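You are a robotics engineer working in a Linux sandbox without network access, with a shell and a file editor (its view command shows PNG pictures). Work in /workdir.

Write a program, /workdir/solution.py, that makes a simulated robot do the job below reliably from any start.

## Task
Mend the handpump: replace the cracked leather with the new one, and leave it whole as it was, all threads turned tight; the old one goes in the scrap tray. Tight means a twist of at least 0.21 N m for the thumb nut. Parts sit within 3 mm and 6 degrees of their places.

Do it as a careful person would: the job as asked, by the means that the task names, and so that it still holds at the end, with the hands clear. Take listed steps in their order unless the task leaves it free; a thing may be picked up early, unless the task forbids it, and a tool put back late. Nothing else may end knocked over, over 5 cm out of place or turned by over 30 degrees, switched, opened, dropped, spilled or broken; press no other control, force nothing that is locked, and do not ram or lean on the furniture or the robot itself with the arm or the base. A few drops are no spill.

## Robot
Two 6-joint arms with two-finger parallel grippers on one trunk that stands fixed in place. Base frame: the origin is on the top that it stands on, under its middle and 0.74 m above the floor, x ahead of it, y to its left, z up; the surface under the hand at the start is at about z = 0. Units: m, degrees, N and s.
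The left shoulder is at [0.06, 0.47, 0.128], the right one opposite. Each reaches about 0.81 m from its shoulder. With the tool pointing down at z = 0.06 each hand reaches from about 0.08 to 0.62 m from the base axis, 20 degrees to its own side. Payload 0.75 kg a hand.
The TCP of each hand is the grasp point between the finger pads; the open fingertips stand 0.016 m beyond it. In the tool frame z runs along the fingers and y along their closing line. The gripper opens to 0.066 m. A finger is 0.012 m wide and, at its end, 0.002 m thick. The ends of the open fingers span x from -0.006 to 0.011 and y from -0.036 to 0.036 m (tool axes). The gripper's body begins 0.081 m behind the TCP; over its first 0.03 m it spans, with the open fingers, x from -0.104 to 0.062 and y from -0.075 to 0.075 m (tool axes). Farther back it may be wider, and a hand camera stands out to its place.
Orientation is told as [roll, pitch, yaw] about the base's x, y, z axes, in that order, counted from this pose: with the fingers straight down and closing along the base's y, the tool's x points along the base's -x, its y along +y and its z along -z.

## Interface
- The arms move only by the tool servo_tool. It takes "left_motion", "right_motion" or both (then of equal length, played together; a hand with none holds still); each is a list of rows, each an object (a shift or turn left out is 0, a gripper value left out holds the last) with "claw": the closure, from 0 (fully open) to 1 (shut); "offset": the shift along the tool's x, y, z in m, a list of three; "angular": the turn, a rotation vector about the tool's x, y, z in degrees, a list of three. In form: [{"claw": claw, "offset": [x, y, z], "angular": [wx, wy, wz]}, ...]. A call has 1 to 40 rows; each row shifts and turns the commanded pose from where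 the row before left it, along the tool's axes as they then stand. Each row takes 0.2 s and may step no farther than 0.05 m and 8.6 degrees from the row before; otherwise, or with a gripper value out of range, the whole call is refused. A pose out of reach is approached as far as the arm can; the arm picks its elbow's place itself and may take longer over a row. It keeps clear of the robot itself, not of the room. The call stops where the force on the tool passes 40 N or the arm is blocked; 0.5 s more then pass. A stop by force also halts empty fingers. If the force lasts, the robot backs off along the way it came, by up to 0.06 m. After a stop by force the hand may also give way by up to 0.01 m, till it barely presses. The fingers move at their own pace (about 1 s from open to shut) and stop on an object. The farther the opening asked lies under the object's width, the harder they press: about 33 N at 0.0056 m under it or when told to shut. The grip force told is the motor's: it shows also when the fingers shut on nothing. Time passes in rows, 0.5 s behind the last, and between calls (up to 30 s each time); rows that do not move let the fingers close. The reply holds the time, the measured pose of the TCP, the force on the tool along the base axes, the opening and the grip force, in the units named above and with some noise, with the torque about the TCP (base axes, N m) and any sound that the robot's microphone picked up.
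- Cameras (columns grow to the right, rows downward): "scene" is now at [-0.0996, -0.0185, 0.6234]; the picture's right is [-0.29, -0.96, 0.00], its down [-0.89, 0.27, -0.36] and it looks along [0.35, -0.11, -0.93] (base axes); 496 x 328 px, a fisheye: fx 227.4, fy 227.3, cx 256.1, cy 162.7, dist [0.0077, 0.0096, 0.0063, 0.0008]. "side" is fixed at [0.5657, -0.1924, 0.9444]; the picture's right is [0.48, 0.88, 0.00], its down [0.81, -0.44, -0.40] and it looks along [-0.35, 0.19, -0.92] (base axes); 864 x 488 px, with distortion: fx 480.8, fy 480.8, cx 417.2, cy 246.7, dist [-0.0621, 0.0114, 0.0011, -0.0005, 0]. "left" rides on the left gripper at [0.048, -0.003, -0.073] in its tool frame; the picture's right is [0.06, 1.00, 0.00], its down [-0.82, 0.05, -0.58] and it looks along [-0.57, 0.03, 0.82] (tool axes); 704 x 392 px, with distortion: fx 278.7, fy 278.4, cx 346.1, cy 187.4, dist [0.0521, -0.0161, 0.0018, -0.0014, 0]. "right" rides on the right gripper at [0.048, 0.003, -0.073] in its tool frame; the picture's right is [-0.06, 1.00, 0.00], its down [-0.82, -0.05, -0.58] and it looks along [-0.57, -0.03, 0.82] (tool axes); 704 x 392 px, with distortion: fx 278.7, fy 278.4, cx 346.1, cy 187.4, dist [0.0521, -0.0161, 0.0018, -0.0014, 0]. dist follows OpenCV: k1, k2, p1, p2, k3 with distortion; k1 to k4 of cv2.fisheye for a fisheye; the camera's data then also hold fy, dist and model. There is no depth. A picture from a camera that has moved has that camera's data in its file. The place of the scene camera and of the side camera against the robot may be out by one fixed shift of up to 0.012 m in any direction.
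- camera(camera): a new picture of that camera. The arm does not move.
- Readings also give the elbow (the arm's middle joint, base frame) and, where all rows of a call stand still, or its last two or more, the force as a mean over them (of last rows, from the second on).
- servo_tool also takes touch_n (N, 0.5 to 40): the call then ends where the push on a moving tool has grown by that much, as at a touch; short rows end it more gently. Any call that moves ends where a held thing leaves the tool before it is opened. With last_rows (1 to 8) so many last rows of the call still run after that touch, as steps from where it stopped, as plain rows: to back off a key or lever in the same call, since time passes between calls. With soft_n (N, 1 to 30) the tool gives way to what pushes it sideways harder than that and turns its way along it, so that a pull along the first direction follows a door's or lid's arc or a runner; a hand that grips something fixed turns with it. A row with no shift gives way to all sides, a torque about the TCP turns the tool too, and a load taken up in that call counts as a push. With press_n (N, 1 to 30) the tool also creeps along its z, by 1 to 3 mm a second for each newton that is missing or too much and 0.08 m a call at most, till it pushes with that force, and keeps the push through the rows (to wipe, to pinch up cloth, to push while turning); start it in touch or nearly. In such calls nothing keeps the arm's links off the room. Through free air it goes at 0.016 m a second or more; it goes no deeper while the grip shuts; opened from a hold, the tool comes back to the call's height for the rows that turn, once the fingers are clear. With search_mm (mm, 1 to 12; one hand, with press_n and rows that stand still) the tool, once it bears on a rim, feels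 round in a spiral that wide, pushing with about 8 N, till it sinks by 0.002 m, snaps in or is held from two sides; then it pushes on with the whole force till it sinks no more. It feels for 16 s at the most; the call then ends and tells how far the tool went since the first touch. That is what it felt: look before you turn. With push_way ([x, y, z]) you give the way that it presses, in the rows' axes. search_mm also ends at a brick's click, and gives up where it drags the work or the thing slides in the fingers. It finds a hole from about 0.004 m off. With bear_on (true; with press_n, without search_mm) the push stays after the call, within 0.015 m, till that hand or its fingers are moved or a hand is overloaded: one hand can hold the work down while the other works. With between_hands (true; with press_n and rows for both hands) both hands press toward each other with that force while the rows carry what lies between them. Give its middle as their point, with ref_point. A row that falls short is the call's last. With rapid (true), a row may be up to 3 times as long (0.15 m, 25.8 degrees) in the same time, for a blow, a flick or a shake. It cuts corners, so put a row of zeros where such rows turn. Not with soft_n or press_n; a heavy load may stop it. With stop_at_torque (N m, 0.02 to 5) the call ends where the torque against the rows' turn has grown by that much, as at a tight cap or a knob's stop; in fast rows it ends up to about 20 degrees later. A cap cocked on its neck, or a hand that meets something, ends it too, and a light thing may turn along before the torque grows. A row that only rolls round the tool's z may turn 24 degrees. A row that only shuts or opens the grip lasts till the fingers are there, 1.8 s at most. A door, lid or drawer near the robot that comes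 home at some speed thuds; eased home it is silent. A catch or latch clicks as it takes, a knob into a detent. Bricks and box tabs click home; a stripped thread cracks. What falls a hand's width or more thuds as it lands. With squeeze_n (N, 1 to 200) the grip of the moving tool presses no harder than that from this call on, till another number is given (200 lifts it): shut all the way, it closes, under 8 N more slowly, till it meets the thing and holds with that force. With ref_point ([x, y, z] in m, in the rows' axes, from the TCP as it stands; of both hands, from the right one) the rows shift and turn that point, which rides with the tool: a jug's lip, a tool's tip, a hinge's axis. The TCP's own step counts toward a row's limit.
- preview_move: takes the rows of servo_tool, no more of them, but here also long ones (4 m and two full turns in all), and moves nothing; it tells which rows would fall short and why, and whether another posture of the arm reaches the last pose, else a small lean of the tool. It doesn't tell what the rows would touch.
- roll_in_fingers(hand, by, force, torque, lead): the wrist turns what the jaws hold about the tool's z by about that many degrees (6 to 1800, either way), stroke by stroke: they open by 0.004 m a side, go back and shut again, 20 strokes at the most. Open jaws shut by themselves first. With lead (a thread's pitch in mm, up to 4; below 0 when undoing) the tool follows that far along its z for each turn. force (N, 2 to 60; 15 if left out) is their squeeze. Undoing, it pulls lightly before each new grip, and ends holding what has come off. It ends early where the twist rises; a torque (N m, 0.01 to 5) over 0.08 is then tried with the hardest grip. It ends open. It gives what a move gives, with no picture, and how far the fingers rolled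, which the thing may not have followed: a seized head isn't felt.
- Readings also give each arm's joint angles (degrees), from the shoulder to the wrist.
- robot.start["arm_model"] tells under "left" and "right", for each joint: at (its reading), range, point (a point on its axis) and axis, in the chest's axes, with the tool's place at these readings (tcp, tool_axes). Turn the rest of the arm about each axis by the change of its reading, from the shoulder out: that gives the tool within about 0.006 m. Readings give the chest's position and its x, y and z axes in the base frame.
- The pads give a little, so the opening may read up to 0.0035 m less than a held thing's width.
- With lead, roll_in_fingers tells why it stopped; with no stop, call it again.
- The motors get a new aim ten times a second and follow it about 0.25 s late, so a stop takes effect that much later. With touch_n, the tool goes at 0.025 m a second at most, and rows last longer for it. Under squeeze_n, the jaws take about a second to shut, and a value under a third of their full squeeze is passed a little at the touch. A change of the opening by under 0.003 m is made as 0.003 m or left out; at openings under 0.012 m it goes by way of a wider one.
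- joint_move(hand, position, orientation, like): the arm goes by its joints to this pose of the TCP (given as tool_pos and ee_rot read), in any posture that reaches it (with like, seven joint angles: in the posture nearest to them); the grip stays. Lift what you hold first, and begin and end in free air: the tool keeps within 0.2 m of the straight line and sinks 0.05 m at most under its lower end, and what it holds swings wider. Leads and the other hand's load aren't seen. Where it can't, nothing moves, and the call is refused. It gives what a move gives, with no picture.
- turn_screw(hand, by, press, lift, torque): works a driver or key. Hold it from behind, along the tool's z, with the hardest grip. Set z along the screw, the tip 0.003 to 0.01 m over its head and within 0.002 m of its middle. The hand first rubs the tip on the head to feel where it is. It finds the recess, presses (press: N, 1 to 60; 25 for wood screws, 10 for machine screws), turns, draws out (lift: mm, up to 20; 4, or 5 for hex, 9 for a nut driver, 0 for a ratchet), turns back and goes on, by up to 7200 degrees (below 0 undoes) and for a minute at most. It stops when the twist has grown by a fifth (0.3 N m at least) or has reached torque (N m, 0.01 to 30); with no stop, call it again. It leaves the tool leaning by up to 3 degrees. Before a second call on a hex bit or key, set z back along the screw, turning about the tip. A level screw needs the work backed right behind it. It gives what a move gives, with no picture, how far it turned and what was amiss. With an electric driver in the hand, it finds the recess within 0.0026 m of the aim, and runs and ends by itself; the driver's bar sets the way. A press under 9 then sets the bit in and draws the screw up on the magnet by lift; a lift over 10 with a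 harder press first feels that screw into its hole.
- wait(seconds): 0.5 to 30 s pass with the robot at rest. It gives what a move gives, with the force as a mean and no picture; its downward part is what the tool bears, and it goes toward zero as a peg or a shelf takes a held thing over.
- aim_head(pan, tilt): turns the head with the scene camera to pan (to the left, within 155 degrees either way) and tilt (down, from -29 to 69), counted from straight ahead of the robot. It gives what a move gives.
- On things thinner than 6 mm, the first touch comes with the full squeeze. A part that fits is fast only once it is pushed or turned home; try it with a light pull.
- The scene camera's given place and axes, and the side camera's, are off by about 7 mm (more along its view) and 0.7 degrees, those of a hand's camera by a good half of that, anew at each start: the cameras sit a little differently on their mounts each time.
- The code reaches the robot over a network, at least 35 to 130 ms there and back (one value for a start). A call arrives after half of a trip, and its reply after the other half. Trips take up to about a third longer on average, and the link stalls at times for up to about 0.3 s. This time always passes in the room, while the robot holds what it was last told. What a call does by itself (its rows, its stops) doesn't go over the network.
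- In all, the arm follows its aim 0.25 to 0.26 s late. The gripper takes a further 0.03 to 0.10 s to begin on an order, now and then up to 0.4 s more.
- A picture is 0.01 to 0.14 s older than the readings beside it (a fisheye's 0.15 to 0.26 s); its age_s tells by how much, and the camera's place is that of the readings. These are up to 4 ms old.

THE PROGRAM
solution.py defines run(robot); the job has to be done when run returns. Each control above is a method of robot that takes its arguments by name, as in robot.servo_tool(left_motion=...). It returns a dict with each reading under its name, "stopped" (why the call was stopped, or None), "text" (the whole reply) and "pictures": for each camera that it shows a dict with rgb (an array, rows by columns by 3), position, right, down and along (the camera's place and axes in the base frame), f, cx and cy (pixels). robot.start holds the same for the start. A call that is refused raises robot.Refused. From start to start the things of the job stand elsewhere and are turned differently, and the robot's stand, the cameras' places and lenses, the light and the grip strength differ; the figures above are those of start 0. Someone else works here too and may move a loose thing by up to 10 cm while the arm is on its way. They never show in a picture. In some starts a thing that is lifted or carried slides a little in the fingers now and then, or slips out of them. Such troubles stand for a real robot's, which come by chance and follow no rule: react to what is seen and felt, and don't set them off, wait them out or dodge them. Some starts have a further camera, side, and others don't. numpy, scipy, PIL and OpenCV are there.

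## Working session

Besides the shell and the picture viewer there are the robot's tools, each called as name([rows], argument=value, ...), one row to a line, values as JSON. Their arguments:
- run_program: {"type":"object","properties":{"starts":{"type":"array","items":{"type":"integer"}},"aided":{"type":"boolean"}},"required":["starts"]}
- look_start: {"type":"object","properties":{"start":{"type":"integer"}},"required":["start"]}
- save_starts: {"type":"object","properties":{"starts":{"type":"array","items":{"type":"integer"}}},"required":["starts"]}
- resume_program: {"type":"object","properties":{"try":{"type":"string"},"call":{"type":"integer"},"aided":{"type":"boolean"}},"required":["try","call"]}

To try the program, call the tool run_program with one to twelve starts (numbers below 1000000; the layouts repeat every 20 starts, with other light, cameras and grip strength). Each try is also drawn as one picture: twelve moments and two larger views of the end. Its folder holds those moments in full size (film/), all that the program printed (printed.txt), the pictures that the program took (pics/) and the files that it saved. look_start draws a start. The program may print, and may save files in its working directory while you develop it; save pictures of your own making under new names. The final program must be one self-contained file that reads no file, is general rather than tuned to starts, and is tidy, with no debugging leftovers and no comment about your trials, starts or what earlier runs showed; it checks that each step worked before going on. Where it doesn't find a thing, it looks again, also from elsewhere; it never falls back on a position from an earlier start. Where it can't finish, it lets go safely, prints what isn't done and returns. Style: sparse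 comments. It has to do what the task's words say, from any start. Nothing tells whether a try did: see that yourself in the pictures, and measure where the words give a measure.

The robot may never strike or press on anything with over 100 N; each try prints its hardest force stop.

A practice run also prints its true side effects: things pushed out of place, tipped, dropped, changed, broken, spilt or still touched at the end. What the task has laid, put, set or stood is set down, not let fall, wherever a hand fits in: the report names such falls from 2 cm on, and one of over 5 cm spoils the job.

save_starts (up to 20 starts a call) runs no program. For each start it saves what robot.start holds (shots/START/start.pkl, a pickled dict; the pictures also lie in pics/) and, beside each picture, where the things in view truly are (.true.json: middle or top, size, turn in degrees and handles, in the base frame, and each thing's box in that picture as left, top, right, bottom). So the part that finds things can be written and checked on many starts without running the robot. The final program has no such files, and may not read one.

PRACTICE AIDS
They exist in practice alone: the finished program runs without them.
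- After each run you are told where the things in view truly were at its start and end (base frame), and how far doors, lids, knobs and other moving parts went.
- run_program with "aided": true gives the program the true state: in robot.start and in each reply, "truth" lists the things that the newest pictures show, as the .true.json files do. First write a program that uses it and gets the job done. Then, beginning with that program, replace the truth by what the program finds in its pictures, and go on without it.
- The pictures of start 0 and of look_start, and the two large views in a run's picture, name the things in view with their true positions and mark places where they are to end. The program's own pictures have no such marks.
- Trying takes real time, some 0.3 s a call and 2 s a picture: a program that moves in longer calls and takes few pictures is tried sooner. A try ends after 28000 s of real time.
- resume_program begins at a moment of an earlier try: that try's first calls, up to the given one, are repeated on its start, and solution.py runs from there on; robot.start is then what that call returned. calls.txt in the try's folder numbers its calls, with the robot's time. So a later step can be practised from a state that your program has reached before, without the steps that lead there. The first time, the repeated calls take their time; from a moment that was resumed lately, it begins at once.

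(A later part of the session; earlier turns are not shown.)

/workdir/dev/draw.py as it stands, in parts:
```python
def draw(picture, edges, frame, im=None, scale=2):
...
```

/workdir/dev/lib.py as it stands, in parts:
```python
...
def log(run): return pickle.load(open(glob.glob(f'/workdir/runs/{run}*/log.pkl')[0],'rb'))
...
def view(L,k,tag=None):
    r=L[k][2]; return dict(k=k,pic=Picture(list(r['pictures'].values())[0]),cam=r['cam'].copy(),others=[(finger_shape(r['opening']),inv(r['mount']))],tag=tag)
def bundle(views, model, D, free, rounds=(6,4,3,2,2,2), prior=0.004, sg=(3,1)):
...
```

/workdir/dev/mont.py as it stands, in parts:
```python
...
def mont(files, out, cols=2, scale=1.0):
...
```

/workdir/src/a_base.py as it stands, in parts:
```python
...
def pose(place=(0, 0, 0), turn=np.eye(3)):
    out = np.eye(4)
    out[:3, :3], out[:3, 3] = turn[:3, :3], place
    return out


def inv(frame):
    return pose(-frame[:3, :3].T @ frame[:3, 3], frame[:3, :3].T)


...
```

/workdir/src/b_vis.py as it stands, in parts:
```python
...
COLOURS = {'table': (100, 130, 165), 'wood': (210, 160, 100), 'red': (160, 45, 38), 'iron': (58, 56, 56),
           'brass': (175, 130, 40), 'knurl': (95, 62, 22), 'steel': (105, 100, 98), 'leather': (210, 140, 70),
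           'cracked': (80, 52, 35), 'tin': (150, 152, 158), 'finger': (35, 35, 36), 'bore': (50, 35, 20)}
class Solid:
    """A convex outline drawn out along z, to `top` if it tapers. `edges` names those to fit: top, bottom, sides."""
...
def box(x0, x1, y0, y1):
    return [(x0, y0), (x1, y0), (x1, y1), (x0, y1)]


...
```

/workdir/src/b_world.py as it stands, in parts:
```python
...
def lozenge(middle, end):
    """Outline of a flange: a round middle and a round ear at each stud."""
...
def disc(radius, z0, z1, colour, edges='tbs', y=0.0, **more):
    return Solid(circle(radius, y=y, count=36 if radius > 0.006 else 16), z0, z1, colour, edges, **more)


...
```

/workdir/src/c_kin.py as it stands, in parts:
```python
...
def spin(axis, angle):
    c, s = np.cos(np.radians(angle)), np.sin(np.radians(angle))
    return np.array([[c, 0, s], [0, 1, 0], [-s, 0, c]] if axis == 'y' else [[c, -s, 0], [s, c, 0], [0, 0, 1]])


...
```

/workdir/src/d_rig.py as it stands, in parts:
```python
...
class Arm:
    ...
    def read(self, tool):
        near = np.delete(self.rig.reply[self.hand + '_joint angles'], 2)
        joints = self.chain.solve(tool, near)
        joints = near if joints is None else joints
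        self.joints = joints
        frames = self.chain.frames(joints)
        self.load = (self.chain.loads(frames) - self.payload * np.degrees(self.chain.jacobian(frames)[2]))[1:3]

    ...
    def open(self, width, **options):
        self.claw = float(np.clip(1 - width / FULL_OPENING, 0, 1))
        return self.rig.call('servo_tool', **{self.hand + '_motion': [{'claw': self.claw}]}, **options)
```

```bash
cd /workdir && cat dev/mk.sh dev/dbg.py dev/common.py dev/lib.py dev/pics.py dev/e5.py dev/e6.py
```

```text
#!/bin/bash
cd /workdir; cat src/a_base.py src/b_vis.py src/b_world.py src/c_kin.py src/d_rig.py "$@" > solution.py

# ======== dev only
import pickle, time, os
np.set_printoptions(precision=2, suppress=True, linewidth=170)
LOG = []
_call = Rig.call
def call(self, name, **kw):
    r = _call(self, name, **kw); LOG.append((name, kw, r))
    if 'text' in r and name != 'camera':
        ex = [l for l in r['text'].split('\n') if not any(l.startswith(k) for k in ('clock', 'left_', 'right_', 'chest', 'head', 'left joints allow', 'right joints allow'))]
        if ex or r['stopped']: print('   #%d %s: %s' % (len(LOG), name, ' | '.join(ex)[:400]))
    return r
Rig.call = call
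def mm(g): return (np.asarray(g) * ([1e3, 1e3, 1e3, 1, 1, 1] if len(g) == 6 else 1e3)).round(1)
def truth(name):
    for n, kw, r in LOG[::-1]:
        if r.get('truth'): return [(t.get('centre'), t.get('tilt'), t.get('yaw'), t.get('now')) for t in r['truth'] if name in t['name']]
def save_log(robot):
    pickle.dump([('start', {}, robot.start)] + LOG, open('log.pkl', 'wb'))

def tool_at(p, yaw, lean=0): return pose(p, spin('z', yaw) @ spin('y', lean) @ DOWN)
def run(robot):
    rig = Rig(robot)
    try: go(rig, robot)
    finally: save_log(robot)
def calib(rig, arm):
    pic = arm.picture()
    f = rig.learn(arm.mount, lambda fr, c: Fit(pic, finger_shape(arm.opening), fr, c, inv, lambda _: []), lambda f: f.support > .4)
    print('fingers', f and (round(f.support, 2), f.count), mm(arm.errors[MOUNT]))
def sight(rig, arm, solids, others=[]):
    pic = arm.picture()
    f = rig.learn(lambda: inv(rig.pump()) @ arm.camera(), lambda fr, c: Fit(pic, solids, fr, c, inv, lambda _: [arm.fingers()] + others), lambda f: f.support > .4 and f.count > 30)
    LOG[-1][2]['cam'] = inv(rig.pump()) @ arm.camera(); LOG[-1][2]['mount'] = arm.mount(); LOG[-1][2]['opening'] = arm.opening; LOG[-1][2]['pump'] = rig.pump()
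    print('sight #%d' % len(LOG), f and (round(f.support, 2), f.count, round(f.surprise, 1), mm(gap(f.frame, f.start))))
def show(arm, goal, tag=''):
    r = arm.rig.reply; h = arm.hand
    print(tag, '#%d' % len(LOG), r['clock'], 'miss', mm(gap(goal, arm.tool())), 'F', r[h + '_wrist_force'], r[h + '_ft_torque'], 'w', arm.opening, r[h + '_grasp_force'], 'q', arm.joints.round(0))
def whole(nuts=(-1, 1)):
    return BASE + moved(BARREL, pose((0, 0, .03))) + moved(PLUNGER, pose((0, 0, .17))) + sum([moved(NUT, pose((0, s * .064, .142))) for s in nuts], [])
def st(arm, g, **kw):
    n = len(LOG); arm.move(g); ok = arm.settle(g, **kw); show(arm, g, 'settle %d %s' % (len(LOG) - n, ok))
import sys, pickle, json, time, glob, os
for f in sorted(glob.glob('/workdir/src/[a-z]_*.py')): exec(compile(open(f).read(), f, 'exec'))
exec(open('/workdir/dev/draw.py').read())
sys.path.insert(0,'/workdir/dev')
from mont import mont
np.set_printoptions(precision=4, suppress=True, linewidth=170)
def log(run): return pickle.load(open(glob.glob(f'/workdir/runs/{run}*/log.pkl')[0],'rb'))
def mm(g): return (np.asarray(g) * ([1e3, 1e3, 1e3, 1, 1, 1] if len(g) == 6 else 1e3)).round(1)
def view(L,k,tag=None):
    r=L[k][2]; return dict(k=k,pic=Picture(list(r['pictures'].values())[0]),cam=r['cam'].copy(),others=[(finger_shape(r['opening']),inv(r['mount']))],tag=tag)
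def bundle(views, model, D, free, rounds=(6,4,3,2,2,2), prior=0.004, sg=(3,1)):
    D=dict(D); D0=dict(D); sg=np.sqrt(np.diag(spread(*sg)))
    for reach in rounds:
        n=len(free); H=np.eye(n)/prior**2; g=np.array([(D0[k]-D[k])/prior**2 for k in free]); parts=[]; rs=[]
        for v in views:
            S=model(D,v['tag']); Sd=[model({**D,k:D[k]+1e-4},v['tag']) for k in free]
            e=Edges(v['pic'],S,inv(v['cam']),v['others'],3.0)
            def pts(SS):
                P=np.zeros_like(e.points)
                for k in np.unique(e.rows[:,0]).astype(int):
                    m=e.rows[:,0]==k; P[m]=SS[k].at(e.rows[m,1],e.rows[m,2])
                return P
            pr=lambda cam,P:(v['pic'].pixels(apply(inv(cam),P))*e.normals).sum(1)
            b=pr(v['cam'],e.points)
            Jd=np.array([(pr(v['cam'],pts(s))-b)/1e-4 for s in Sd]).T
            Jc=np.array([(pr(nudged(v['cam'],a*sg*.01),e.points)-b)/.01 for a in np.eye(6)]).T
            off,w=e.match(v['pic'],v['pic'].pixels(apply(inv(v['cam']),e.points)),reach)
            w=w/(1+(off/(.35*reach))**2)**2; rs.append(off[w>.2]); v['edges']=e
            A=(Jc.T*w)@Jc+np.eye(6); B=(Jc.T*w)@Jd; a=(Jc.T*w)@off
            H+=(Jd.T*w)@Jd-B.T@np.linalg.solve(A,B); g+=(Jd.T*w)@off-B.T@np.linalg.solve(A,a); parts.append((A,B,a))
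        dd=np.linalg.solve(H,g)
        for k,x in zip(free,dd): D[k]+=x
        for v,(A,B,a) in zip(views,parts): v['cam']=nudged(v['cam'],np.linalg.solve(A,a-B@dd)*sg)
    print('rms',np.concatenate(rs).std().round(3),len(np.concatenate(rs)))
    sd=np.sqrt(np.diag(np.linalg.inv(H)))
    print(', '.join('%s=%.2f(%.2f)'%(k,D[k]*1e3,s*1e3) for k,s in zip(free,sd)))
    return D
def colours(views, model, D):
    """mean picture colour for each colour pair"""
    out={}
    for v in views:
        S=model(D,v['tag']); px=np.stack(np.meshgrid(np.arange(4,700,3.),np.arange(4,388,3.)),-1).reshape(-1,2)
        depth,col,which=cast([(S,inv(v['cam']))]+v['others'],v['pic'].rays(px)); c=v['pic'].colour(px[None])[0]
        for key in np.unique(np.c_[which,col],axis=0):
            m=(np.c_[which,col]==key).all(1)
            if 0<=key[0]<len(S): out.setdefault(tuple(key[1:].astype(int).tolist()),[]).append(np.median(c[m],0))
    names={v:k for k,v in COLOURS.items()}
    for k,c in out.items(): print(names[k],k,np.median(c,0).round(),np.std(c,0).round(),len(c))
import sys, pickle, numpy as np, cv2
sys.path.insert(0,'/workdir/dev')
from mont import mont
run, cols, scale = sys.argv[1], int(sys.argv[2]), float(sys.argv[3])
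import glob
L=pickle.load(open(glob.glob(f'/workdir/runs/{run}*/log.pkl')[0],'rb'))
ims=[]
for a in sys.argv[4:]:
    k,*crop=a.split(':')
    im=list(L[int(k)][2]['pictures'].values())[0]['rgb'][...,::-1].copy()
    if crop: x0,y0,x1,y1=map(int,crop); im=im[y0:y1,x0:x1].copy()
    im=cv2.resize(im,None,fx=scale,fy=scale,interpolation=cv2.INTER_CUBIC)
    cv2.putText(im,k,(3,14),0,0.5,(0,255,0),1); ims.append(im)
mont(ims,'/workdir/tmp/a.png',cols,1.0)
def go(rig, robot):
    L, R = rig.arms['left'], rig.arms['right']
    rig.state[:2] = [t['centre'][:2] for t in robot.start['truth'] if 'plunger' in t['name']][0]
    rig.call('wait', seconds=1)
    calib(rig, L); calib(rig, R)
    R.move(tool_at((.25, -.4, .33), 0))
    P = rig.pump
    for p, yaw in (((0, .12, .25), -90), ((-.06, .05, .24), -30)):
        g = P() @ tool_at(p, yaw); L.move(g, rest=3); sight(rig, L, whole())
    nuts = [-1, 1]
    for s, yaw, park in ((1, -50, (0, .2, 0)), (-1, -50, (.07, .2, 0))):
        L.open(.046)
        for z in (.22, .185, .163):
            st(L, P() @ tool_at((0, s * .064, z), yaw), side=2 if z > .2 else .6); sight(rig, L, whole(nuts))
        nuts.remove(s); print(L.chain.limits, L.chain.sense)
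        for k in range(11):
            L.twist(165 * L.chain.sense)
            z = .163 + min(k * .00115, .008)
            g = P() @ tool_at((0, s * .064, z), 0); g = g @ pose(turn=spin('z', heading((inv(g) @ L.tool())[:2, 0])))
            L.settle(g); sight(rig, L, whole(nuts) + moved(NUT, pose((0, s * .064, z - .021)))); L.settle(g); 
            L.open(0, squeeze_n=200)
            L.twist(L.aim[5] - 30 * L.chain.sense, pace=10)
            L.twist(-165 * L.chain.sense)
            g = L.tool(); L.move(shifted(g, .004 * Z), free=False, rest=2); show(L, g, 'pull')
            if L.tool()[2, 3] - g[2, 3] > .0015 and k > 4: break
            L.move(g, free=False); L.open(.046)
        print(truth('nut'))
        for k in range(4):
            g = shifted(L.tool(), .008 * Z); L.move(g, pace=.004); show(L, g, 'lift')
        sight(rig, L, whole(nuts)); print(truth('nut'))
        L.move(pose(apply(P(), (0, s * .064, .25)), L.tool())); L.twist(0); L.move(P() @ tool_at((0, s * .064, .25), yaw))
        L.move(P() @ tool_at(np.add(park, (0, 0, .25)), yaw))
        st(L, P() @ tool_at(np.add(park, (0, 0, .04)), yaw), side=2); sight(rig, L, whole(nuts)); print(truth('nut'))
        for z in (.03, .026, .022, .018):
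            g = P() @ tool_at(np.add(park, (0, 0, z)), yaw); L.move(g, rest=3, free=False); show(L, g, 'down')
        L.open(.046); L.move(shifted(L.tool(), .06 * Z)); sight(rig, L, whole(nuts)); print(truth('nut'))
        L.move(P() @ tool_at(np.add(park, (0, 0, .25)), yaw))
    L.open(.04)
    for z in (.25, .2, .177):
        st(L, P() @ tool_at((0, 0, z), 0)); sight(rig, L, whole(nuts))
    L.open(0, squeeze_n=200)
    g = L.tool()
    for k in range(1, 16):
        L.move(shifted(g, k * .008 * Z), pace=.004, rest=2); show(L, shifted(g, k * .008 * Z), 'lift')
        if k % 3 == 0: sight(rig, L, BASE); print(truth('barrel'), truth('plunger')); rig.picture('side')
    L.move(P() @ tool_at((0, 0, .32), 0)); L.move(P() @ tool_at((0.03, .28, .32), 0)); sight(rig, L, BASE); rig.picture('side')
    for p, yaw, lean in (((0, -.1, .2), 90, 0), ((-.04, -.04, .17), 30, -10), ((-.04, 0, .12), 0, -25), ((-.02, 0, .085), 0, -30)):
        R.move(P() @ tool_at(p, yaw, lean), rest=3); sight(rig, R, BASE)
    print(truth('crack'), truth('weight'))
def lower(L, g, n=6, step=.003):
    for k in range(1, n + 1):
        h = shifted(g, -k * step * Z); L.move(h, rest=2, free=False); show(L, h, 'down')
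        if L.tool()[2, 3] - h[2, 3] > .0025 and L.rig.reply[L.hand + '_wrist_force'][2] > 8: break
go0 = go
def go(rig, robot):
    go0(rig, robot)
    L, R = rig.arms['left'], rig.arms['right']
    P = rig.pump
    for p, yaw, lean in (((-.04, 0, .12), 0, -25), ((-.06, -.04, .2), 30, -10), ((0, -.1, .22), 90, 0)):
        R.move(P() @ tool_at(p, yaw, lean), rest=3); sight(rig, R, BASE)
    R.move(tool_at((.25, -.4, .33), 0))
    L.move(tool_at((.305, .38, .32), 0), pace=.005); L.picture()
    L.move(tool_at((.36, .39, .165), 0), pace=.01); L.picture()
    lower(L, L.tool(), 10); L.open(.04); L.picture(); L.move(shifted(L.tool(), .06 * Z)); print(truth('barrel'))
    L.open(.066); calib(rig, L)
    for p, yaw in (((.33, .36, .24), 0), ((.33, .42, .22), -60), ((.36, .3, .22), 70)):
        L.move(tool_at(p, yaw), rest=3); L.picture(); LOG[-1][2]['cam'] = L.camera(); LOG[-1][2]['mount'] = L.mount(); LOG[-1][2]['opening'] = L.opening
    print(truth('barrel'))
    L.move(tool_at((.3, .25, .26), 0))
    for p, yaw in (((0, .1, .24), -90), ((-.03, .03, .22), -30)):
        L.move(P() @ tool_at(p, yaw), rest=3); sight(rig, L, BASE)
    for name, z0, w, park in (('weight', .0745, .032, (-.07, .2, .0)), ('crack', .0575, .056, (.13, .15, 0))):
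        L.open(w)
        for z in (.2, .15, .12, .1, z0):
            st(L, P() @ tool_at((0, 0, z), -55), side=1.5 if z > .1 else .6); sight(rig, L, BASE)
        st(L, P() @ tool_at((0, 0, z), -55)); rig.picture('side')
        L.open(0, squeeze_n=20); g = L.tool(); show(L, g, 'shut'); sight(rig, L, BASE)
        for k in range(1, 7):
            h = shifted(g, k * .006 * Z); L.move(h, pace=.003, rest=2); show(L, h, 'lift')
            if k % 2 == 0: sight(rig, L, BASE); print(truth(name))
        L.move(P() @ tool_at((0, 0, .22), -55), pace=.015); sight(rig, L, BASE)
        L.move(P() @ tool_at(np.add(park, (0, 0, .22)), -55))
        st(L, P() @ tool_at(np.add(park, (0, 0, z0 - .035)), -55), side=2); sight(rig, L, BASE)
        lower(L, L.tool()); L.open(w); sight(rig, L, BASE); L.move(shifted(L.tool(), .04 * Z)); sight(rig, L, BASE); print(truth(name))
        L.move(P() @ tool_at(np.add(park, (0, 0, .22)), -55)); L.open(.066)
        for p, yaw, lean in (((0, 0, .22), -55, 0), ((0, 0, .13), -55, 0), ((0, 0, .09), -55, 0), ((0, 0, .2), -55, 0), ((-.06, 0, .2), 0, 0), ((-.06, 0, .1), 0, 0), ((-.06, 0, .07), 0, 15), ((-.06, 0, .2), 0, 0)):
            L.move(P() @ tool_at(p, yaw, -lean), rest=3); sight(rig, L, BASE)
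    pickle.dump(rig.state, open('state.pkl', 'wb'))
```

```bash
cd /workdir && cat dev/e7.py dev/c8.py dev/c9.py dev/draw.py dev/mont.py; cat shots/0/pics/*scene.true.json | head -c 5000; ls shots/0 shots/0/pics
```

```text
def go(rig, robot):
    L, R = rig.arms['left'], rig.arms['right']
    T = {t['name']: t for t in robot.start['truth']}
    rig.call('wait', seconds=1)
    for arm, s in ((L, 1), (R, -1)):
        calib(rig, arm); arm.move(tool_at((.24, s * .42, .32), 0))
    rig.call('aim_head', pan=-12, tilt=62); rig.call('wait', seconds=1); rig.picture('scene')
    T = {t['name']: t for t in LOG[-1][2]['truth']}
    rig.state[:2] = T['pump plunger']['centre'][:2]
    P = rig.pump
    for p, yaw in (((-.02, .1, .26), -70), ((-.05, .06, .23), -20)):
        L.move(P() @ tool_at(p, yaw), rest=3); sight(rig, L, whole())
    L.move(tool_at((.24, .42, .32), 0))
    for p, yaw in (((-.02, -.15, .29), 80),):
        R.move(P() @ tool_at(p, yaw), rest=3); sight(rig, R, whole())
    for name in ('peg board', 'scrap tray'):
        c = T[name]['centre']
        for z, dx in ((.29, -.04), (.16, -.03)):
            R.move(tool_at((c[0] + dx, c[1], z), 0, -10), rest=3); sight(rig, R, whole())
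        R.move(tool_at((c[0] - .04, c[1], .29), 0, -10))
exec(open('/workdir/dev/lib.py').read())
COLOURS.update(cracked=(66,62,62),shade=(45,42,18),rim=(40,40,42),crack=(200,190,170),thread=(150,145,140),paint=(65,55,42),stem=(140,90,15))
L=log('008')
V=[view(L,k,'bare') for k in (442,444,446,448,450,452,454,456)]+[view(L,k,'leather') for k in (378,380,382,386,388,390,392)]+[view(L,k,'weight') for k in (287,289,291,293,297,299,327,329,334,338,343,347)]
def model(d,tag):
    S=[Solid(box(d['bx0'],d['bx1'],-d['by'],d['by']),0,d['bz'],'wood'),Solid(lozenge(d['fm'],d['fe']),d['bz'],d['fz'],'iron'),
       disc(d['ring'],d['fz'],d['ringz'],'iron',''),
       disc(d['seat'],d['fz'],d['seatz'],'brass','t',side='shade'),
       disc(d['pin'],d['seatz'],d['pinz']-.002,'stem','s'),Solid(circle(d['pin'],count=16),d['pinz']-.002,d['pinz'],'brass','t',top=circle(d['pint'],count=16)),
       Solid([(d['ax0'],0),(d['ax1'],-d['ay']),(d['ax1'],d['ay'])],d['bz'],d['bz']+1e-4,'paint','t')]
    for s in (-1,1):
        S+=[disc(d['sr'],d['fz'],d['sz']-.002,'steel','s',s*STUD_Y),Solid(circle(d['sr'],0,s*STUD_Y,16),d['sz']-.002,d['sz'],'thread','t',top=circle(d['st'],0,s*STUD_Y,16))]
    for k in range(6):
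        a=np.radians(60*k+30); S.append(Solid(circle(d['hr'],d['hd']*np.cos(a),d['hd']*np.sin(a),12),d['seatz'],d['seatz']+1e-4,'bore','t'))
    if tag!='bare': S.append(disc(d['lr'],d['seatz'],d['lz'],'cracked','t'))
    if tag=='weight': S+=[disc(d['wr'],d['lz'],d['wz'],'brass','t',side='shade'),disc(d['tr'],d['wz'],d['tz'],'brass','ts',side='stem'),disc(d['wb'],d['tz'],d['tz']+1e-4,'bore','t')]
    return S
D=dict(bx0=-.08,bx1=.06,by=.11,bz=.0163,fm=.0397,fe=.0147,fz=.0283,ring=.036,ringz=.032,seat=.017,seatz=.042,pin=.0025,pinz=.064,pint=.0012,sr=.0038,sz=.158,st=.0027,hr=.0033,hd=.0105,lr=.022,lz=.047,wr=.016,wz=.053,tr=.009,tz=.071,wb=.0035,ax0=-.07,ax1=-.059,ay=.007)
D=bundle(V,model,D,[k for k in D if k not in('bx0','bx1','by')])
colours(V,model,D)
ims=[draw(v['pic'],v['edges'],inv(v['cam']))[60:640,380:1040] for v in V if v['k'] in (446,454,450,390,291,343)]
mont(ims,'/workdir/tmp/a.png',3,.85)
exec(open('/workdir/dev/lib.py').read())
COLOURS.update(cracked=(66,62,62),shade=(45,36,15),crack=(200,190,170),thread=(150,145,140),paint=(65,55,42),stem=(110,65,12),hole=(70,50,55))
L=log('008')
V=[view(L,k,'bare') for k in (442,444,446,448,450,452,454,456)]+[view(L,k,'leather') for k in (378,380,382,386,388,390,392)]+[view(L,k,'weight') for k in (287,289,291,293,297,299,327,329,334,338,343,347)]
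ks=[k for k,(n,kw,r) in enumerate(L) if 'cam' in r]
V+=[view(L,k,'whole') for k in ks[:6]]+[view(L,k,'nonuts') for k in ks if 240<k<253]
for k in (320,322,324):
    v=view(L,k,'table'); v['cam']=shifted(v['cam'],[-.367+.006,-.388-.002,.03]); V.append(v)
for v in V: v['cam'][2,3]+=.001
def model(d,tag):
    S=[]
    if tag!='table':
      S=[Solid(box(d['bx0'],d['bx1'],-d['by'],d['by']),d['b0'],d['bz'],'wood'),Solid(lozenge(d['fm'],d['fe']),d['f0'],d['fz'],'iron'),
       disc(d['ring'],d['fz'],d['ringz'],'iron',''),
       Solid([(d['ax0'],0),(d['ax1'],-d['ay']),(d['ax1'],d['ay'])],d['bz'],d['bz']+1e-4,'paint','t')]
      for s in (-1,1):
        S+=[disc(d['sr'],d['fz'],d['sz']-.002,'steel','s',s*STUD_Y),Solid(circle(d['sr'],0,s*STUD_Y,16),d['sz']-.002,d['sz'],'thread','t',top=circle(d['st'],0,s*STUD_Y,16))]
    if tag in('bare','leather','weight'):
      S+=[disc(d['seat'],d['fz'],d['seatz'],'brass','t',side='shade'),disc(d['pin'],d['seatz'],d['pinz']-.002,'stem','s'),Solid(circle(d['pin'],count=16),d['pinz']-.002,d['pinz'],'brass','t',top=circle(d['pint'],count=16))]
      for k in range(6):
        a=np.radians(60*k+30); S.append(Solid(circle(d['hr'],d['hd']*np.cos(a),d['hd']*np.sin(a),12),d['seatz'],d['seatz']+1e-4,'bore','t'))
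    if tag in('leather','weight'): S.append(disc(d['lr'],d['seatz'],d['lz'],'cracked','t'))
    if tag=='weight': S+=[disc(d['wr'],d['lz'],d['wz'],'brass','t',side='shade'),disc(d['tr'],d['wz'],d['tz'],'brass','ts',side='stem'),disc(d['wb'],d['tz'],d['tz']+1e-4,'bore','t')]
    if tag in('whole','nonuts','table'):
        S+=[disc(d['br'],.03,d['tz0'],'red','s'),Solid(lozenge(d['tm'],d['te']),d['tz0'],d['tz1'],'red'),disc(.0095,.142,.15,'brass',''),
            Solid(circle(d['hr2']),-d['hl'],d['hl'],'wood','stb',shifted(ALONG_X,[0,0,d['hz']])),disc(.003,.15,.165,'steel',''),
            Solid(circle(d['spr']),-.058,-.036,'red','s',shifted(ALONG_X,[0,0,d['spz']])),Solid(circle(.012),-.036,-.025,'red','',shifted(ALONG_X,[0,0,d['spz']])),
            Solid(circle(.009,-.066,0),.09,.118,'red','')]
        for s in (-1,1):
            if tag=='whole': S+=[disc(d['nr'],d['nz'],.158,'brass','ts',s*STUD_Y,side='knurl'),disc(.01,.142,d['nz'],'knurl','',s*STUD_Y),disc(d['nb'],.158,.1581,'bore','t',s*STUD_Y)]
            else: S+=[disc(d['fh'],d['tz1'],d['tz1']+1e-4,'hole','t',s*STUD_Y)]
    return S
D=dict(b0=.001,f0=.017,bx0=-.08,bx1=.06,by=.11,bz=.0173,fm=.0397,fe=.0147,fz=.0293,ring=.036,ringz=.034,seat=.017,seatz=.042,pin=.0027,pinz=.064,pint=.0015,sr=.0038,sz=.159,st=.0027,hr=.0033,hd=.0095,lr=.022,lz=.047,wr=.016,wz=.054,tr=.009,tz=.071,wb=.0035,ax0=-.075,ax1=-.062,ay=.01,
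 br=.029,tz0=.133,tz1=.142,tm=.0308,te=.0146,hr2=.009,hl=.032,hz=.17,spr=.008,spz=.112,nr=.0148,nz=.146,nb=.004,fh=.0052)
D=bundle(V,model,D,[k for k in D if k not in('ring','ringz','seatz','tz','lz')],rounds=(10,8,6,4,3,2,2,2))
ims=[draw(v['pic'],v['edges'],inv(v['cam']))[0:620,300:1140] for v in V if v['k'] in (ks[0],ks[1],ks[3],252,320,322)]
mont(ims,'/workdir/tmp/a.png',3,.7)
def draw(picture, edges, frame, im=None, scale=2):
    if im is None:
        im = cv2.resize(picture.rgb[..., ::-1].copy(), None, fx=scale, fy=scale, interpolation=cv2.INTER_CUBIC)
    if len(edges.points):
        px = picture.pixels(apply(frame, edges.points))
        off, w = edges.match(picture, px, 3)
        for p, o, k in zip(px, off, w):
            c = (0, 255, 0) if k > 0.3 and abs(o) < 0.7 else (255, 0, 255) if k > 0.3 else (255, 255, 0)
            cv2.circle(im, tuple(np.round(((p + 0.5) * scale - 0.5) * 16).astype(int)), 14, c, -1, cv2.LINE_AA, 4)
    return im


import sys, cv2, numpy as np, os
def mont(files, out, cols=2, scale=1.0):
    ims=[]
    for f in files:
        im=cv2.imread(f) if isinstance(f,str) else f
        im=cv2.resize(im,None,fx=scale,fy=scale,interpolation=cv2.INTER_CUBIC if scale>1 else cv2.INTER_AREA)
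        if isinstance(f,str): cv2.putText(im,os.path.basename(f)[:-4],(3,14),0,0.5,(0,255,0),1)
        ims.append(im)
    H=max(i.shape[0] for i in ims); W=max(i.shape[1] for i in ims)
    rows=(len(ims)+cols-1)//cols
    o=np.zeros((rows*H,cols*W,3),np.uint8)
    for k,i in enumerate(ims): o[k//cols*H:k//cols*H+i.shape[0],k%cols*W:k%cols*W+i.shape[1]]=i
    cv2.imwrite(out,o)
if __name__=='__main__':
    mont(sys.argv[3:],'/workdir/tmp/a.png',int(sys.argv[1]),float(sys.argv[2]))
{"time_s": 0.0, "things": [{"name": "new leather", "centre": [0.441, -0.169, 0.023], "size": [0.044, 0.044, 0.005], "yaw": -101.0, "tilt": 0, "foot_top_z": [0.02, 0.025], "box": [246, 71, 259, 81]}, {"name": "pump barrel", "centre": [0.354, 0.05, 0.09], "size": [0.158, 0.105, 0.12], "yaw": -90.0, "tilt": 0, "foot_top_z": [0.03, 0.15], "box": [160, 72, 213, 113]}, {"name": "thumb nut", "centre": [0.375, 0.114, 0.15], "size": [0.03, 0.03, 0.016], "yaw": -90.0, "tilt": 0, "foot_top_z": [0.142, 0.158], "box": [158, 80, 170, 91]}, {"name": "thumb nut", "centre": [0.375, -0.014, 0.15], "size": [0.03, 0.03, 0.016], "yaw": -90.0, "tilt": 0, "foot_top_z": [0.142, 0.158], "box": [201, 68, 213, 78]}, {"name": "lift pump scrap", "top": [0.31, -0.283, 0.004], "size": [0.104, 0.084], "yaw": -85.0}, {"name": "pump plunger", "centre": [0.375, 0.05, 0.117], "handles": [[0.375, 0.05, 0.17]], "moves": "slides", "axis": [0.0, 0.0, 1.0], "now": -0.0, "shut_open": [0.0, 0.04], "box": [178, 65, 190, 85]}, {"name": "scrap tray", "centre": [0.31, -0.283, 0.013], "size": [0.11, 0.09, 0.026], "yaw": -85.0, "tilt": 0, "foot_top_z": [0.0, 0.026], "box": [277, 82, 317, 114]}, {"name": "peg board", "centre": [0.441, -0.169, 0.012], "size": [0.06, 0.056, 0.024], "yaw": -101.0, "tilt": 0, "foot_top_z": [0.0, 0.024], "box": [244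, 72, 262, 87]}, {"name": "handpump leaflet", "centre": [0.622, -0.105, 0.133], "size": [0.42, 0.193, 0.265], "yaw": -94.0, "tilt": 0, "foot_top_z": [0.0, 0.265], "box": [144, -17, 282, 82]}]}shots/0:
pics
start.pkl

shots/0/pics:
000_left.json
000_left.png
000_left.true.json
000_right.json
000_right.png
000_right.true.json
000_scene.json
000_scene.png
000_scene.true.json
000_side.json
000_side.png
000_side.true.json
```

View /workdir/start0/pics/000_side.png

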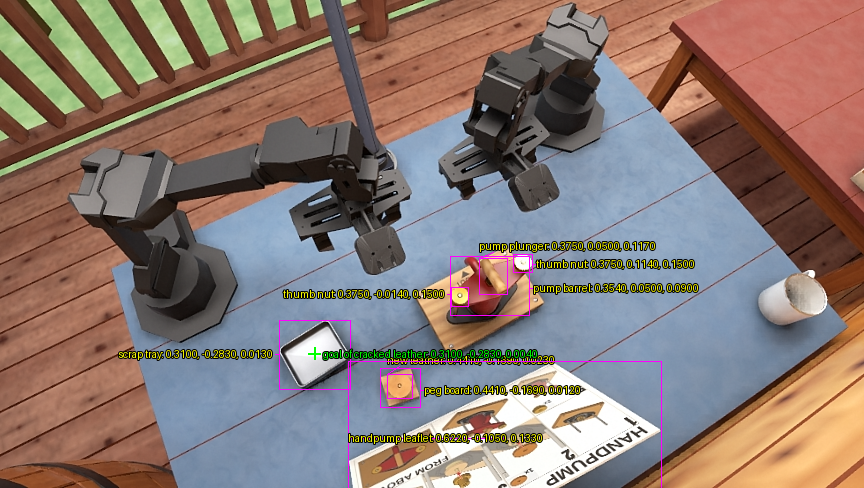

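```bash
cd /workdir && python3 - <<'E'
import pickle,glob,sys,cv2
sys.path.insert(0,'dev')
from mont import mont
ims=[]
for s in range(100,110):
    L=pickle.load(open(f'runs/009_start{s}/log.pkl','rb'))
    ims.append(L[8][2]['pictures']['scene']['rgb'][...,::-1].copy())
    print(s,len(L),[ (k,n) for k,(n,kw,r) in enumerate(L) if n=='camera'])
mont(ims[:9],'tmp/a.png',3,1.0)
E
```

```text
100 16 [(2, 'camera'), (4, 'camera'), (8, 'camera'), (10, 'camera'), (12, 'camera'), (15, 'camera')]
101 16 [(2, 'camera'), (4, 'camera'), (8, 'camera'), (10, 'camera'), (12, 'camera'), (15, 'camera')]
102 16 [(2, 'camera'), (4, 'camera'), (8, 'camera'), (10, 'camera'), (12, 'camera'), (15, 'camera')]
103 21 [(2, 'camera'), (4, 'camera'), (8, 'camera'), (10, 'camera'), (12, 'camera'), (15, 'camera'), (17, 'camera'), (19, 'camera')]
104 26 [(2, 'camera'), (4, 'camera'), (8, 'camera'), (10, 'camera'), (12, 'camera'), (15, 'camera'), (17, 'camera'), (19, 'camera'), (22, 'camera'), (24, 'camera')]
105 16 [(2, 'camera'), (4, 'camera'), (8, 'camera'), (10, 'camera'), (12, 'camera'), (15, 'camera')]
106 9 [(2, 'camera'), (4, 'camera'), (8, 'camera')]
107 16 [(2, 'camera'), (4, 'camera'), (8, 'camera'), (10, 'camera'), (12, 'camera'), (15, 'camera')]
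108 16 [(2, 'camera'), (4, 'camera'), (8, 'camera'), (10, 'camera'), (12, 'camera'), (15, 'camera')]
109 16 [(2, 'camera'), (4, 'camera'), (8, 'camera'), (10, 'camera'), (12, 'camera'), (15, 'camera')]
```

View /workdir/tmp/a.png

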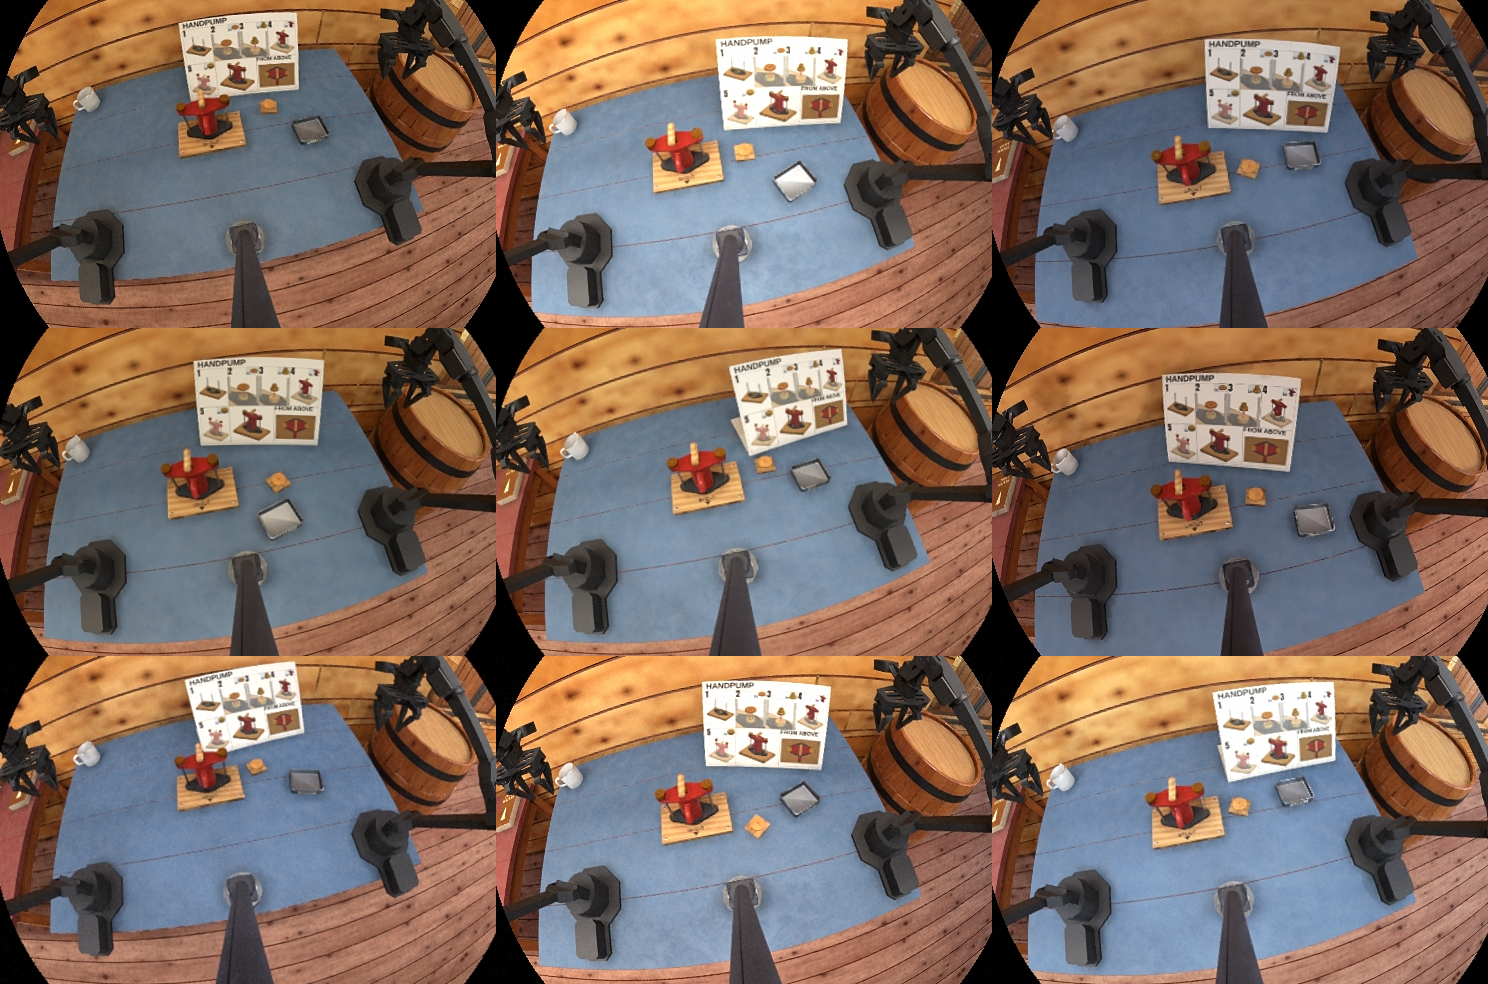

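```bash
cd /workdir && python3 dev/pics.py 009_start104 2 1 10 12 17 19 22 24 && cp tmp/a.png tmp/b.png && python3 - <<'E'
import pickle
L=pickle.load(open('runs/009_start104/log.pkl','rb'))
for t in L[8][2]['truth']: print(t)
import glob
L=pickle.load(open(glob.glob('runs/008*/log.pkl')[0],'rb'))
print([k for k,(n,kw,r) in enumerate(L) if n=='camera'])
E
```

```text
{'name': 'new leather', 'centre': [0.307, -0.149, 0.023], 'size': [0.044, 0.044, 0.005], 'yaw': -91.0, 'tilt': 0, 'foot_top_z': [0.02, 0.025]}
{'name': 'pump barrel', 'centre': [0.254, 0.05, 0.09], 'size': [0.158, 0.105, 0.12], 'yaw': -90.0, 'tilt': 0, 'foot_top_z': [0.03, 0.15]}
{'name': 'thumb nut', 'centre': [0.275, 0.114, 0.15], 'size': [0.03, 0.03, 0.016], 'yaw': -90.0, 'tilt': 0, 'foot_top_z': [0.142, 0.158]}
{'name': 'thumb nut', 'centre': [0.275, -0.014, 0.15], 'size': [0.03, 0.03, 0.016], 'yaw': -90.0, 'tilt': 0, 'foot_top_z': [0.142, 0.158]}
{'name': 'lift pump scrap', 'top': [0.234, -0.282, 0.004], 'size': [0.104, 0.084], 'yaw': -83.0}
{'name': 'scrap tray', 'centre': [0.234, -0.282, 0.013], 'size': [0.11, 0.09, 0.026], 'yaw': -83.0, 'tilt': 0, 'foot_top_z': [0.0, 0.026]}
{'name': 'handpump leaflet', 'centre': [0.486, -0.3, 0.133], 'size': [0.42, 0.193, 0.265], 'yaw': -80.0, 'tilt': 0, 'foot_top_z': [0.0, 0.265]}
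{'name': 'peg board', 'centre': [0.307, -0.149, 0.012], 'size': [0.06, 0.056, 0.024], 'yaw': -91.0, 'tilt': 0, 'foot_top_z': [0.0, 0.024]}
{'name': 'pump plunger', 'centre': [0.275, 0.05, 0.117], 'handles': [[0.275, 0.05, 0.17]], 'moves': 'slides', 'axis': [0.0, 0.0, 1.0], 'now': -0.0, 'shut_open': [0.0, 0.04]}
[2, 3, 6, 8, 12, 15, 18, 22, 35, 53, 69, 79, 89, 100, 110, 116, 123, 128, 131, 135, 139, 157, 169, 178, 189, 206, 215, 224, 231, 238, 245, 252, 255, 260, 261, 265, 266, 270, 271, 275, 276, 280, 281, 284, 285, 287, 289, 291, 293, 295, 297, 299, 302, 304, 315, 318, 320, 322, 324, 327, 329, 334, 336, 338, 343, 347, 349, 351, 354, 357, 360, 362, 365, 372, 374, 378, 380, 382, 384, 386, 388, 390, 392, 396, 398, 400, 403, 408, 414, 416, 419, 422, 425, 427, 431, 436, 438, 442, 444, 446, 448, 450, 452, 454, 456]
```

View /workdir/tmp/b.png

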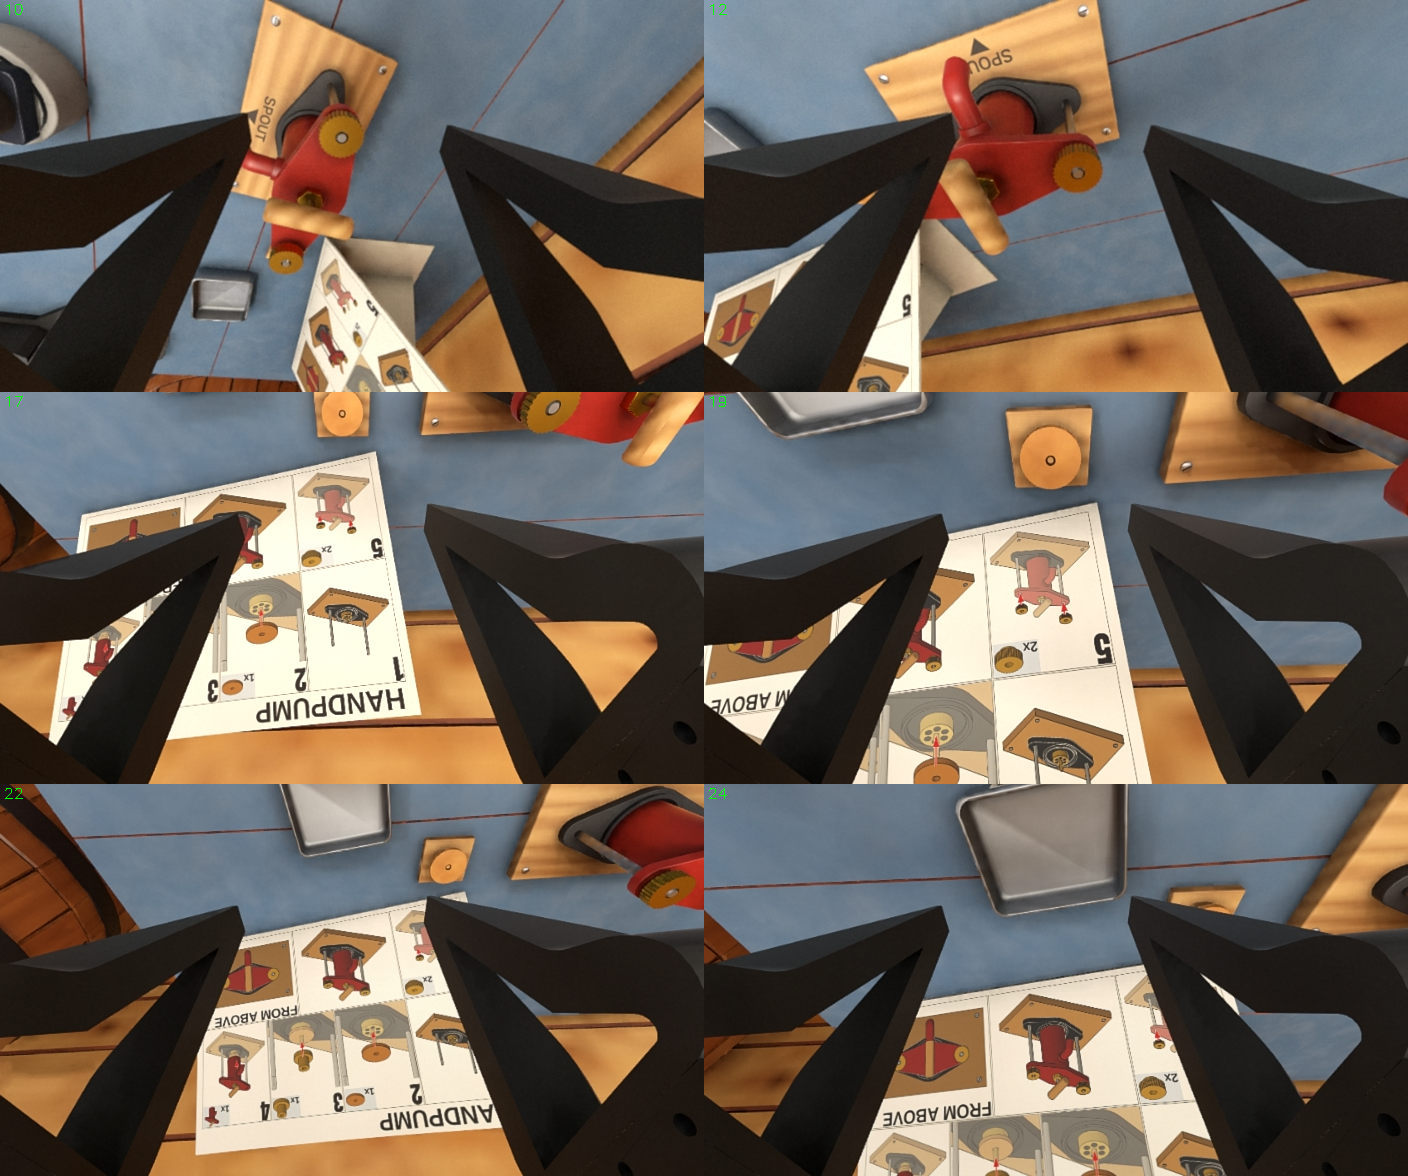

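```bash
cd /workdir && python3 dev/pics.py 008 3 0.9 22:130:0:600:330 123:130:0:600:330 128:130:0:600:330 252:130:0:600:330 265:130:0:600:330 275:130:0:600:330 349:130:0:600:330 360:130:0:600:330 372:130:0:600:330 414:130:0:600:330 425:130:0:600:330 438:130:0:600:330
```

```text
(no output)
```

View /workdir/tmp/a.png

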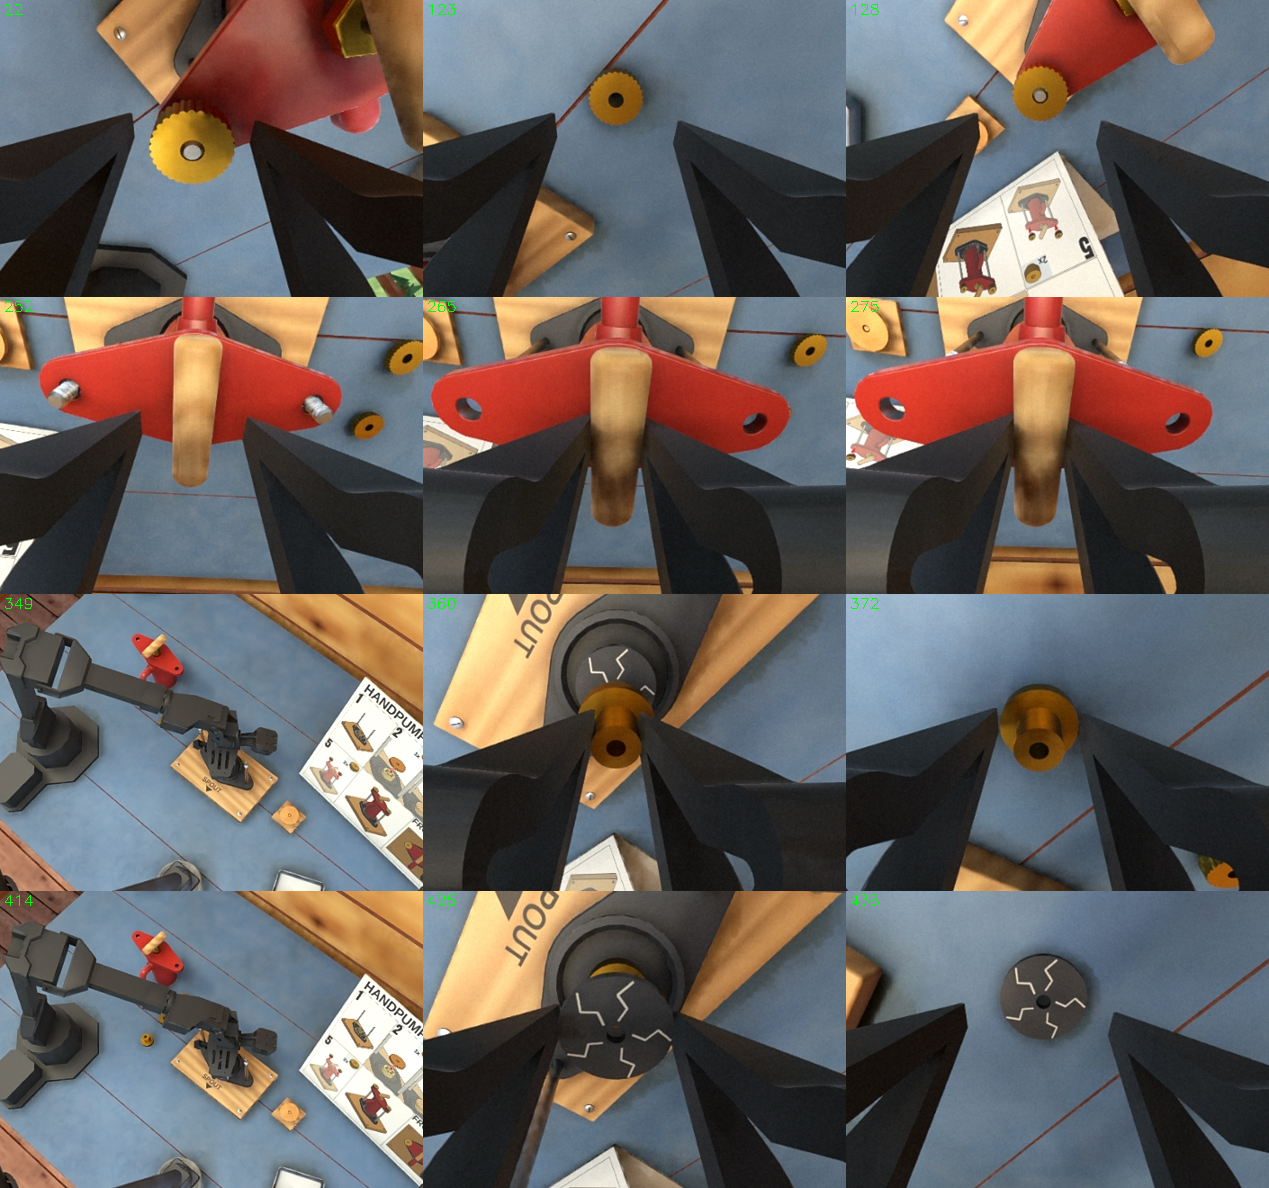

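```bash
cd /workdir && cat > dev/c11.py <<'E'
exec(open('/workdir/dev/lib.py').read())
COLOURS.update(paper=(230,225,210),bore=(50,35,20),wall=(95,95,98),leather=(215,140,70))
L=log('009_start104')
V=[view(L,k) for k in (10,12,17,19,22,24)]
P=np.array([.275,.05,0])
def fr(x,y,yaw): return pose(np.array([x,y,0])-P,spin('z',yaw))
def model(d,tag):
    S=[Solid(box(-.0797,.0596,-.1096,.1096),0.001,.0172,'wood'),Solid(lozenge(.0398,.0148),.019,.0292,'iron'),disc(.029,.03,.1328,'red','s'),Solid(lozenge(.0307,.0146),.1328,.1414,'red')]
    f=fr(.307,-.149,-91)
    S+=[Solid(box(-d['px'],d['px'],-d['py'],d['py']),0,d['pz'],'wood',frame=f),disc(.022,.02,d['lz'],'leather','t',frame=f),disc(d['lb'],d['lz'],d['lz']+1e-4,'bore','t',frame=f)]
    f=fr(.234,-.282,-83)
    S+=[Solid(box(-d['tx']+.003,d['tx']-.003,-d['ty']+.003,d['ty']-.003),0,d['tz'],'tin','t',frame=f,top=box(-d['tx'],d['tx'],-d['ty'],d['ty']))]
    f=fr(.486,-.3,10+d['ya']*100)
    S+=[Solid(box(d['f0'],d['f0']+.002,-d['w'],d['w']),0,d['h'],'paper','tbs',frame=f,top=box(d['f1'],d['f1']+.002,-d['w'],d['w']))]
    return S
D=dict(px=.03,py=.028,pz=.012,lz=.025,lb=.0035,tx=.055,ty=.045,tz=.026,f0=-.0965,f1=0.0,w=.21,h=.265,ya=0)
D=bundle(V,model,D,list(D),rounds=(24,20,16,12,10,8,6,4,3,2,2,2),prior=.02)
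ims=[draw(v['pic'],v['edges'],inv(v['cam'])) for v in V]
mont(ims,'/workdir/tmp/a.png',2,.55)
E
python3 dev/c11.py
```

```text
rms 0.269 2019
px=29.94(0.11), py=27.86(0.10), pz=8.40(0.29), lz=24.36(0.33), lb=3.74(0.19), tx=54.89(0.17), ty=43.73(0.15), tz=24.86(0.35), f0=-93.72(0.28), f1=6.24(1.04), w=209.76(0.20), h=258.04(0.53), ya=1.05(0.77)
```

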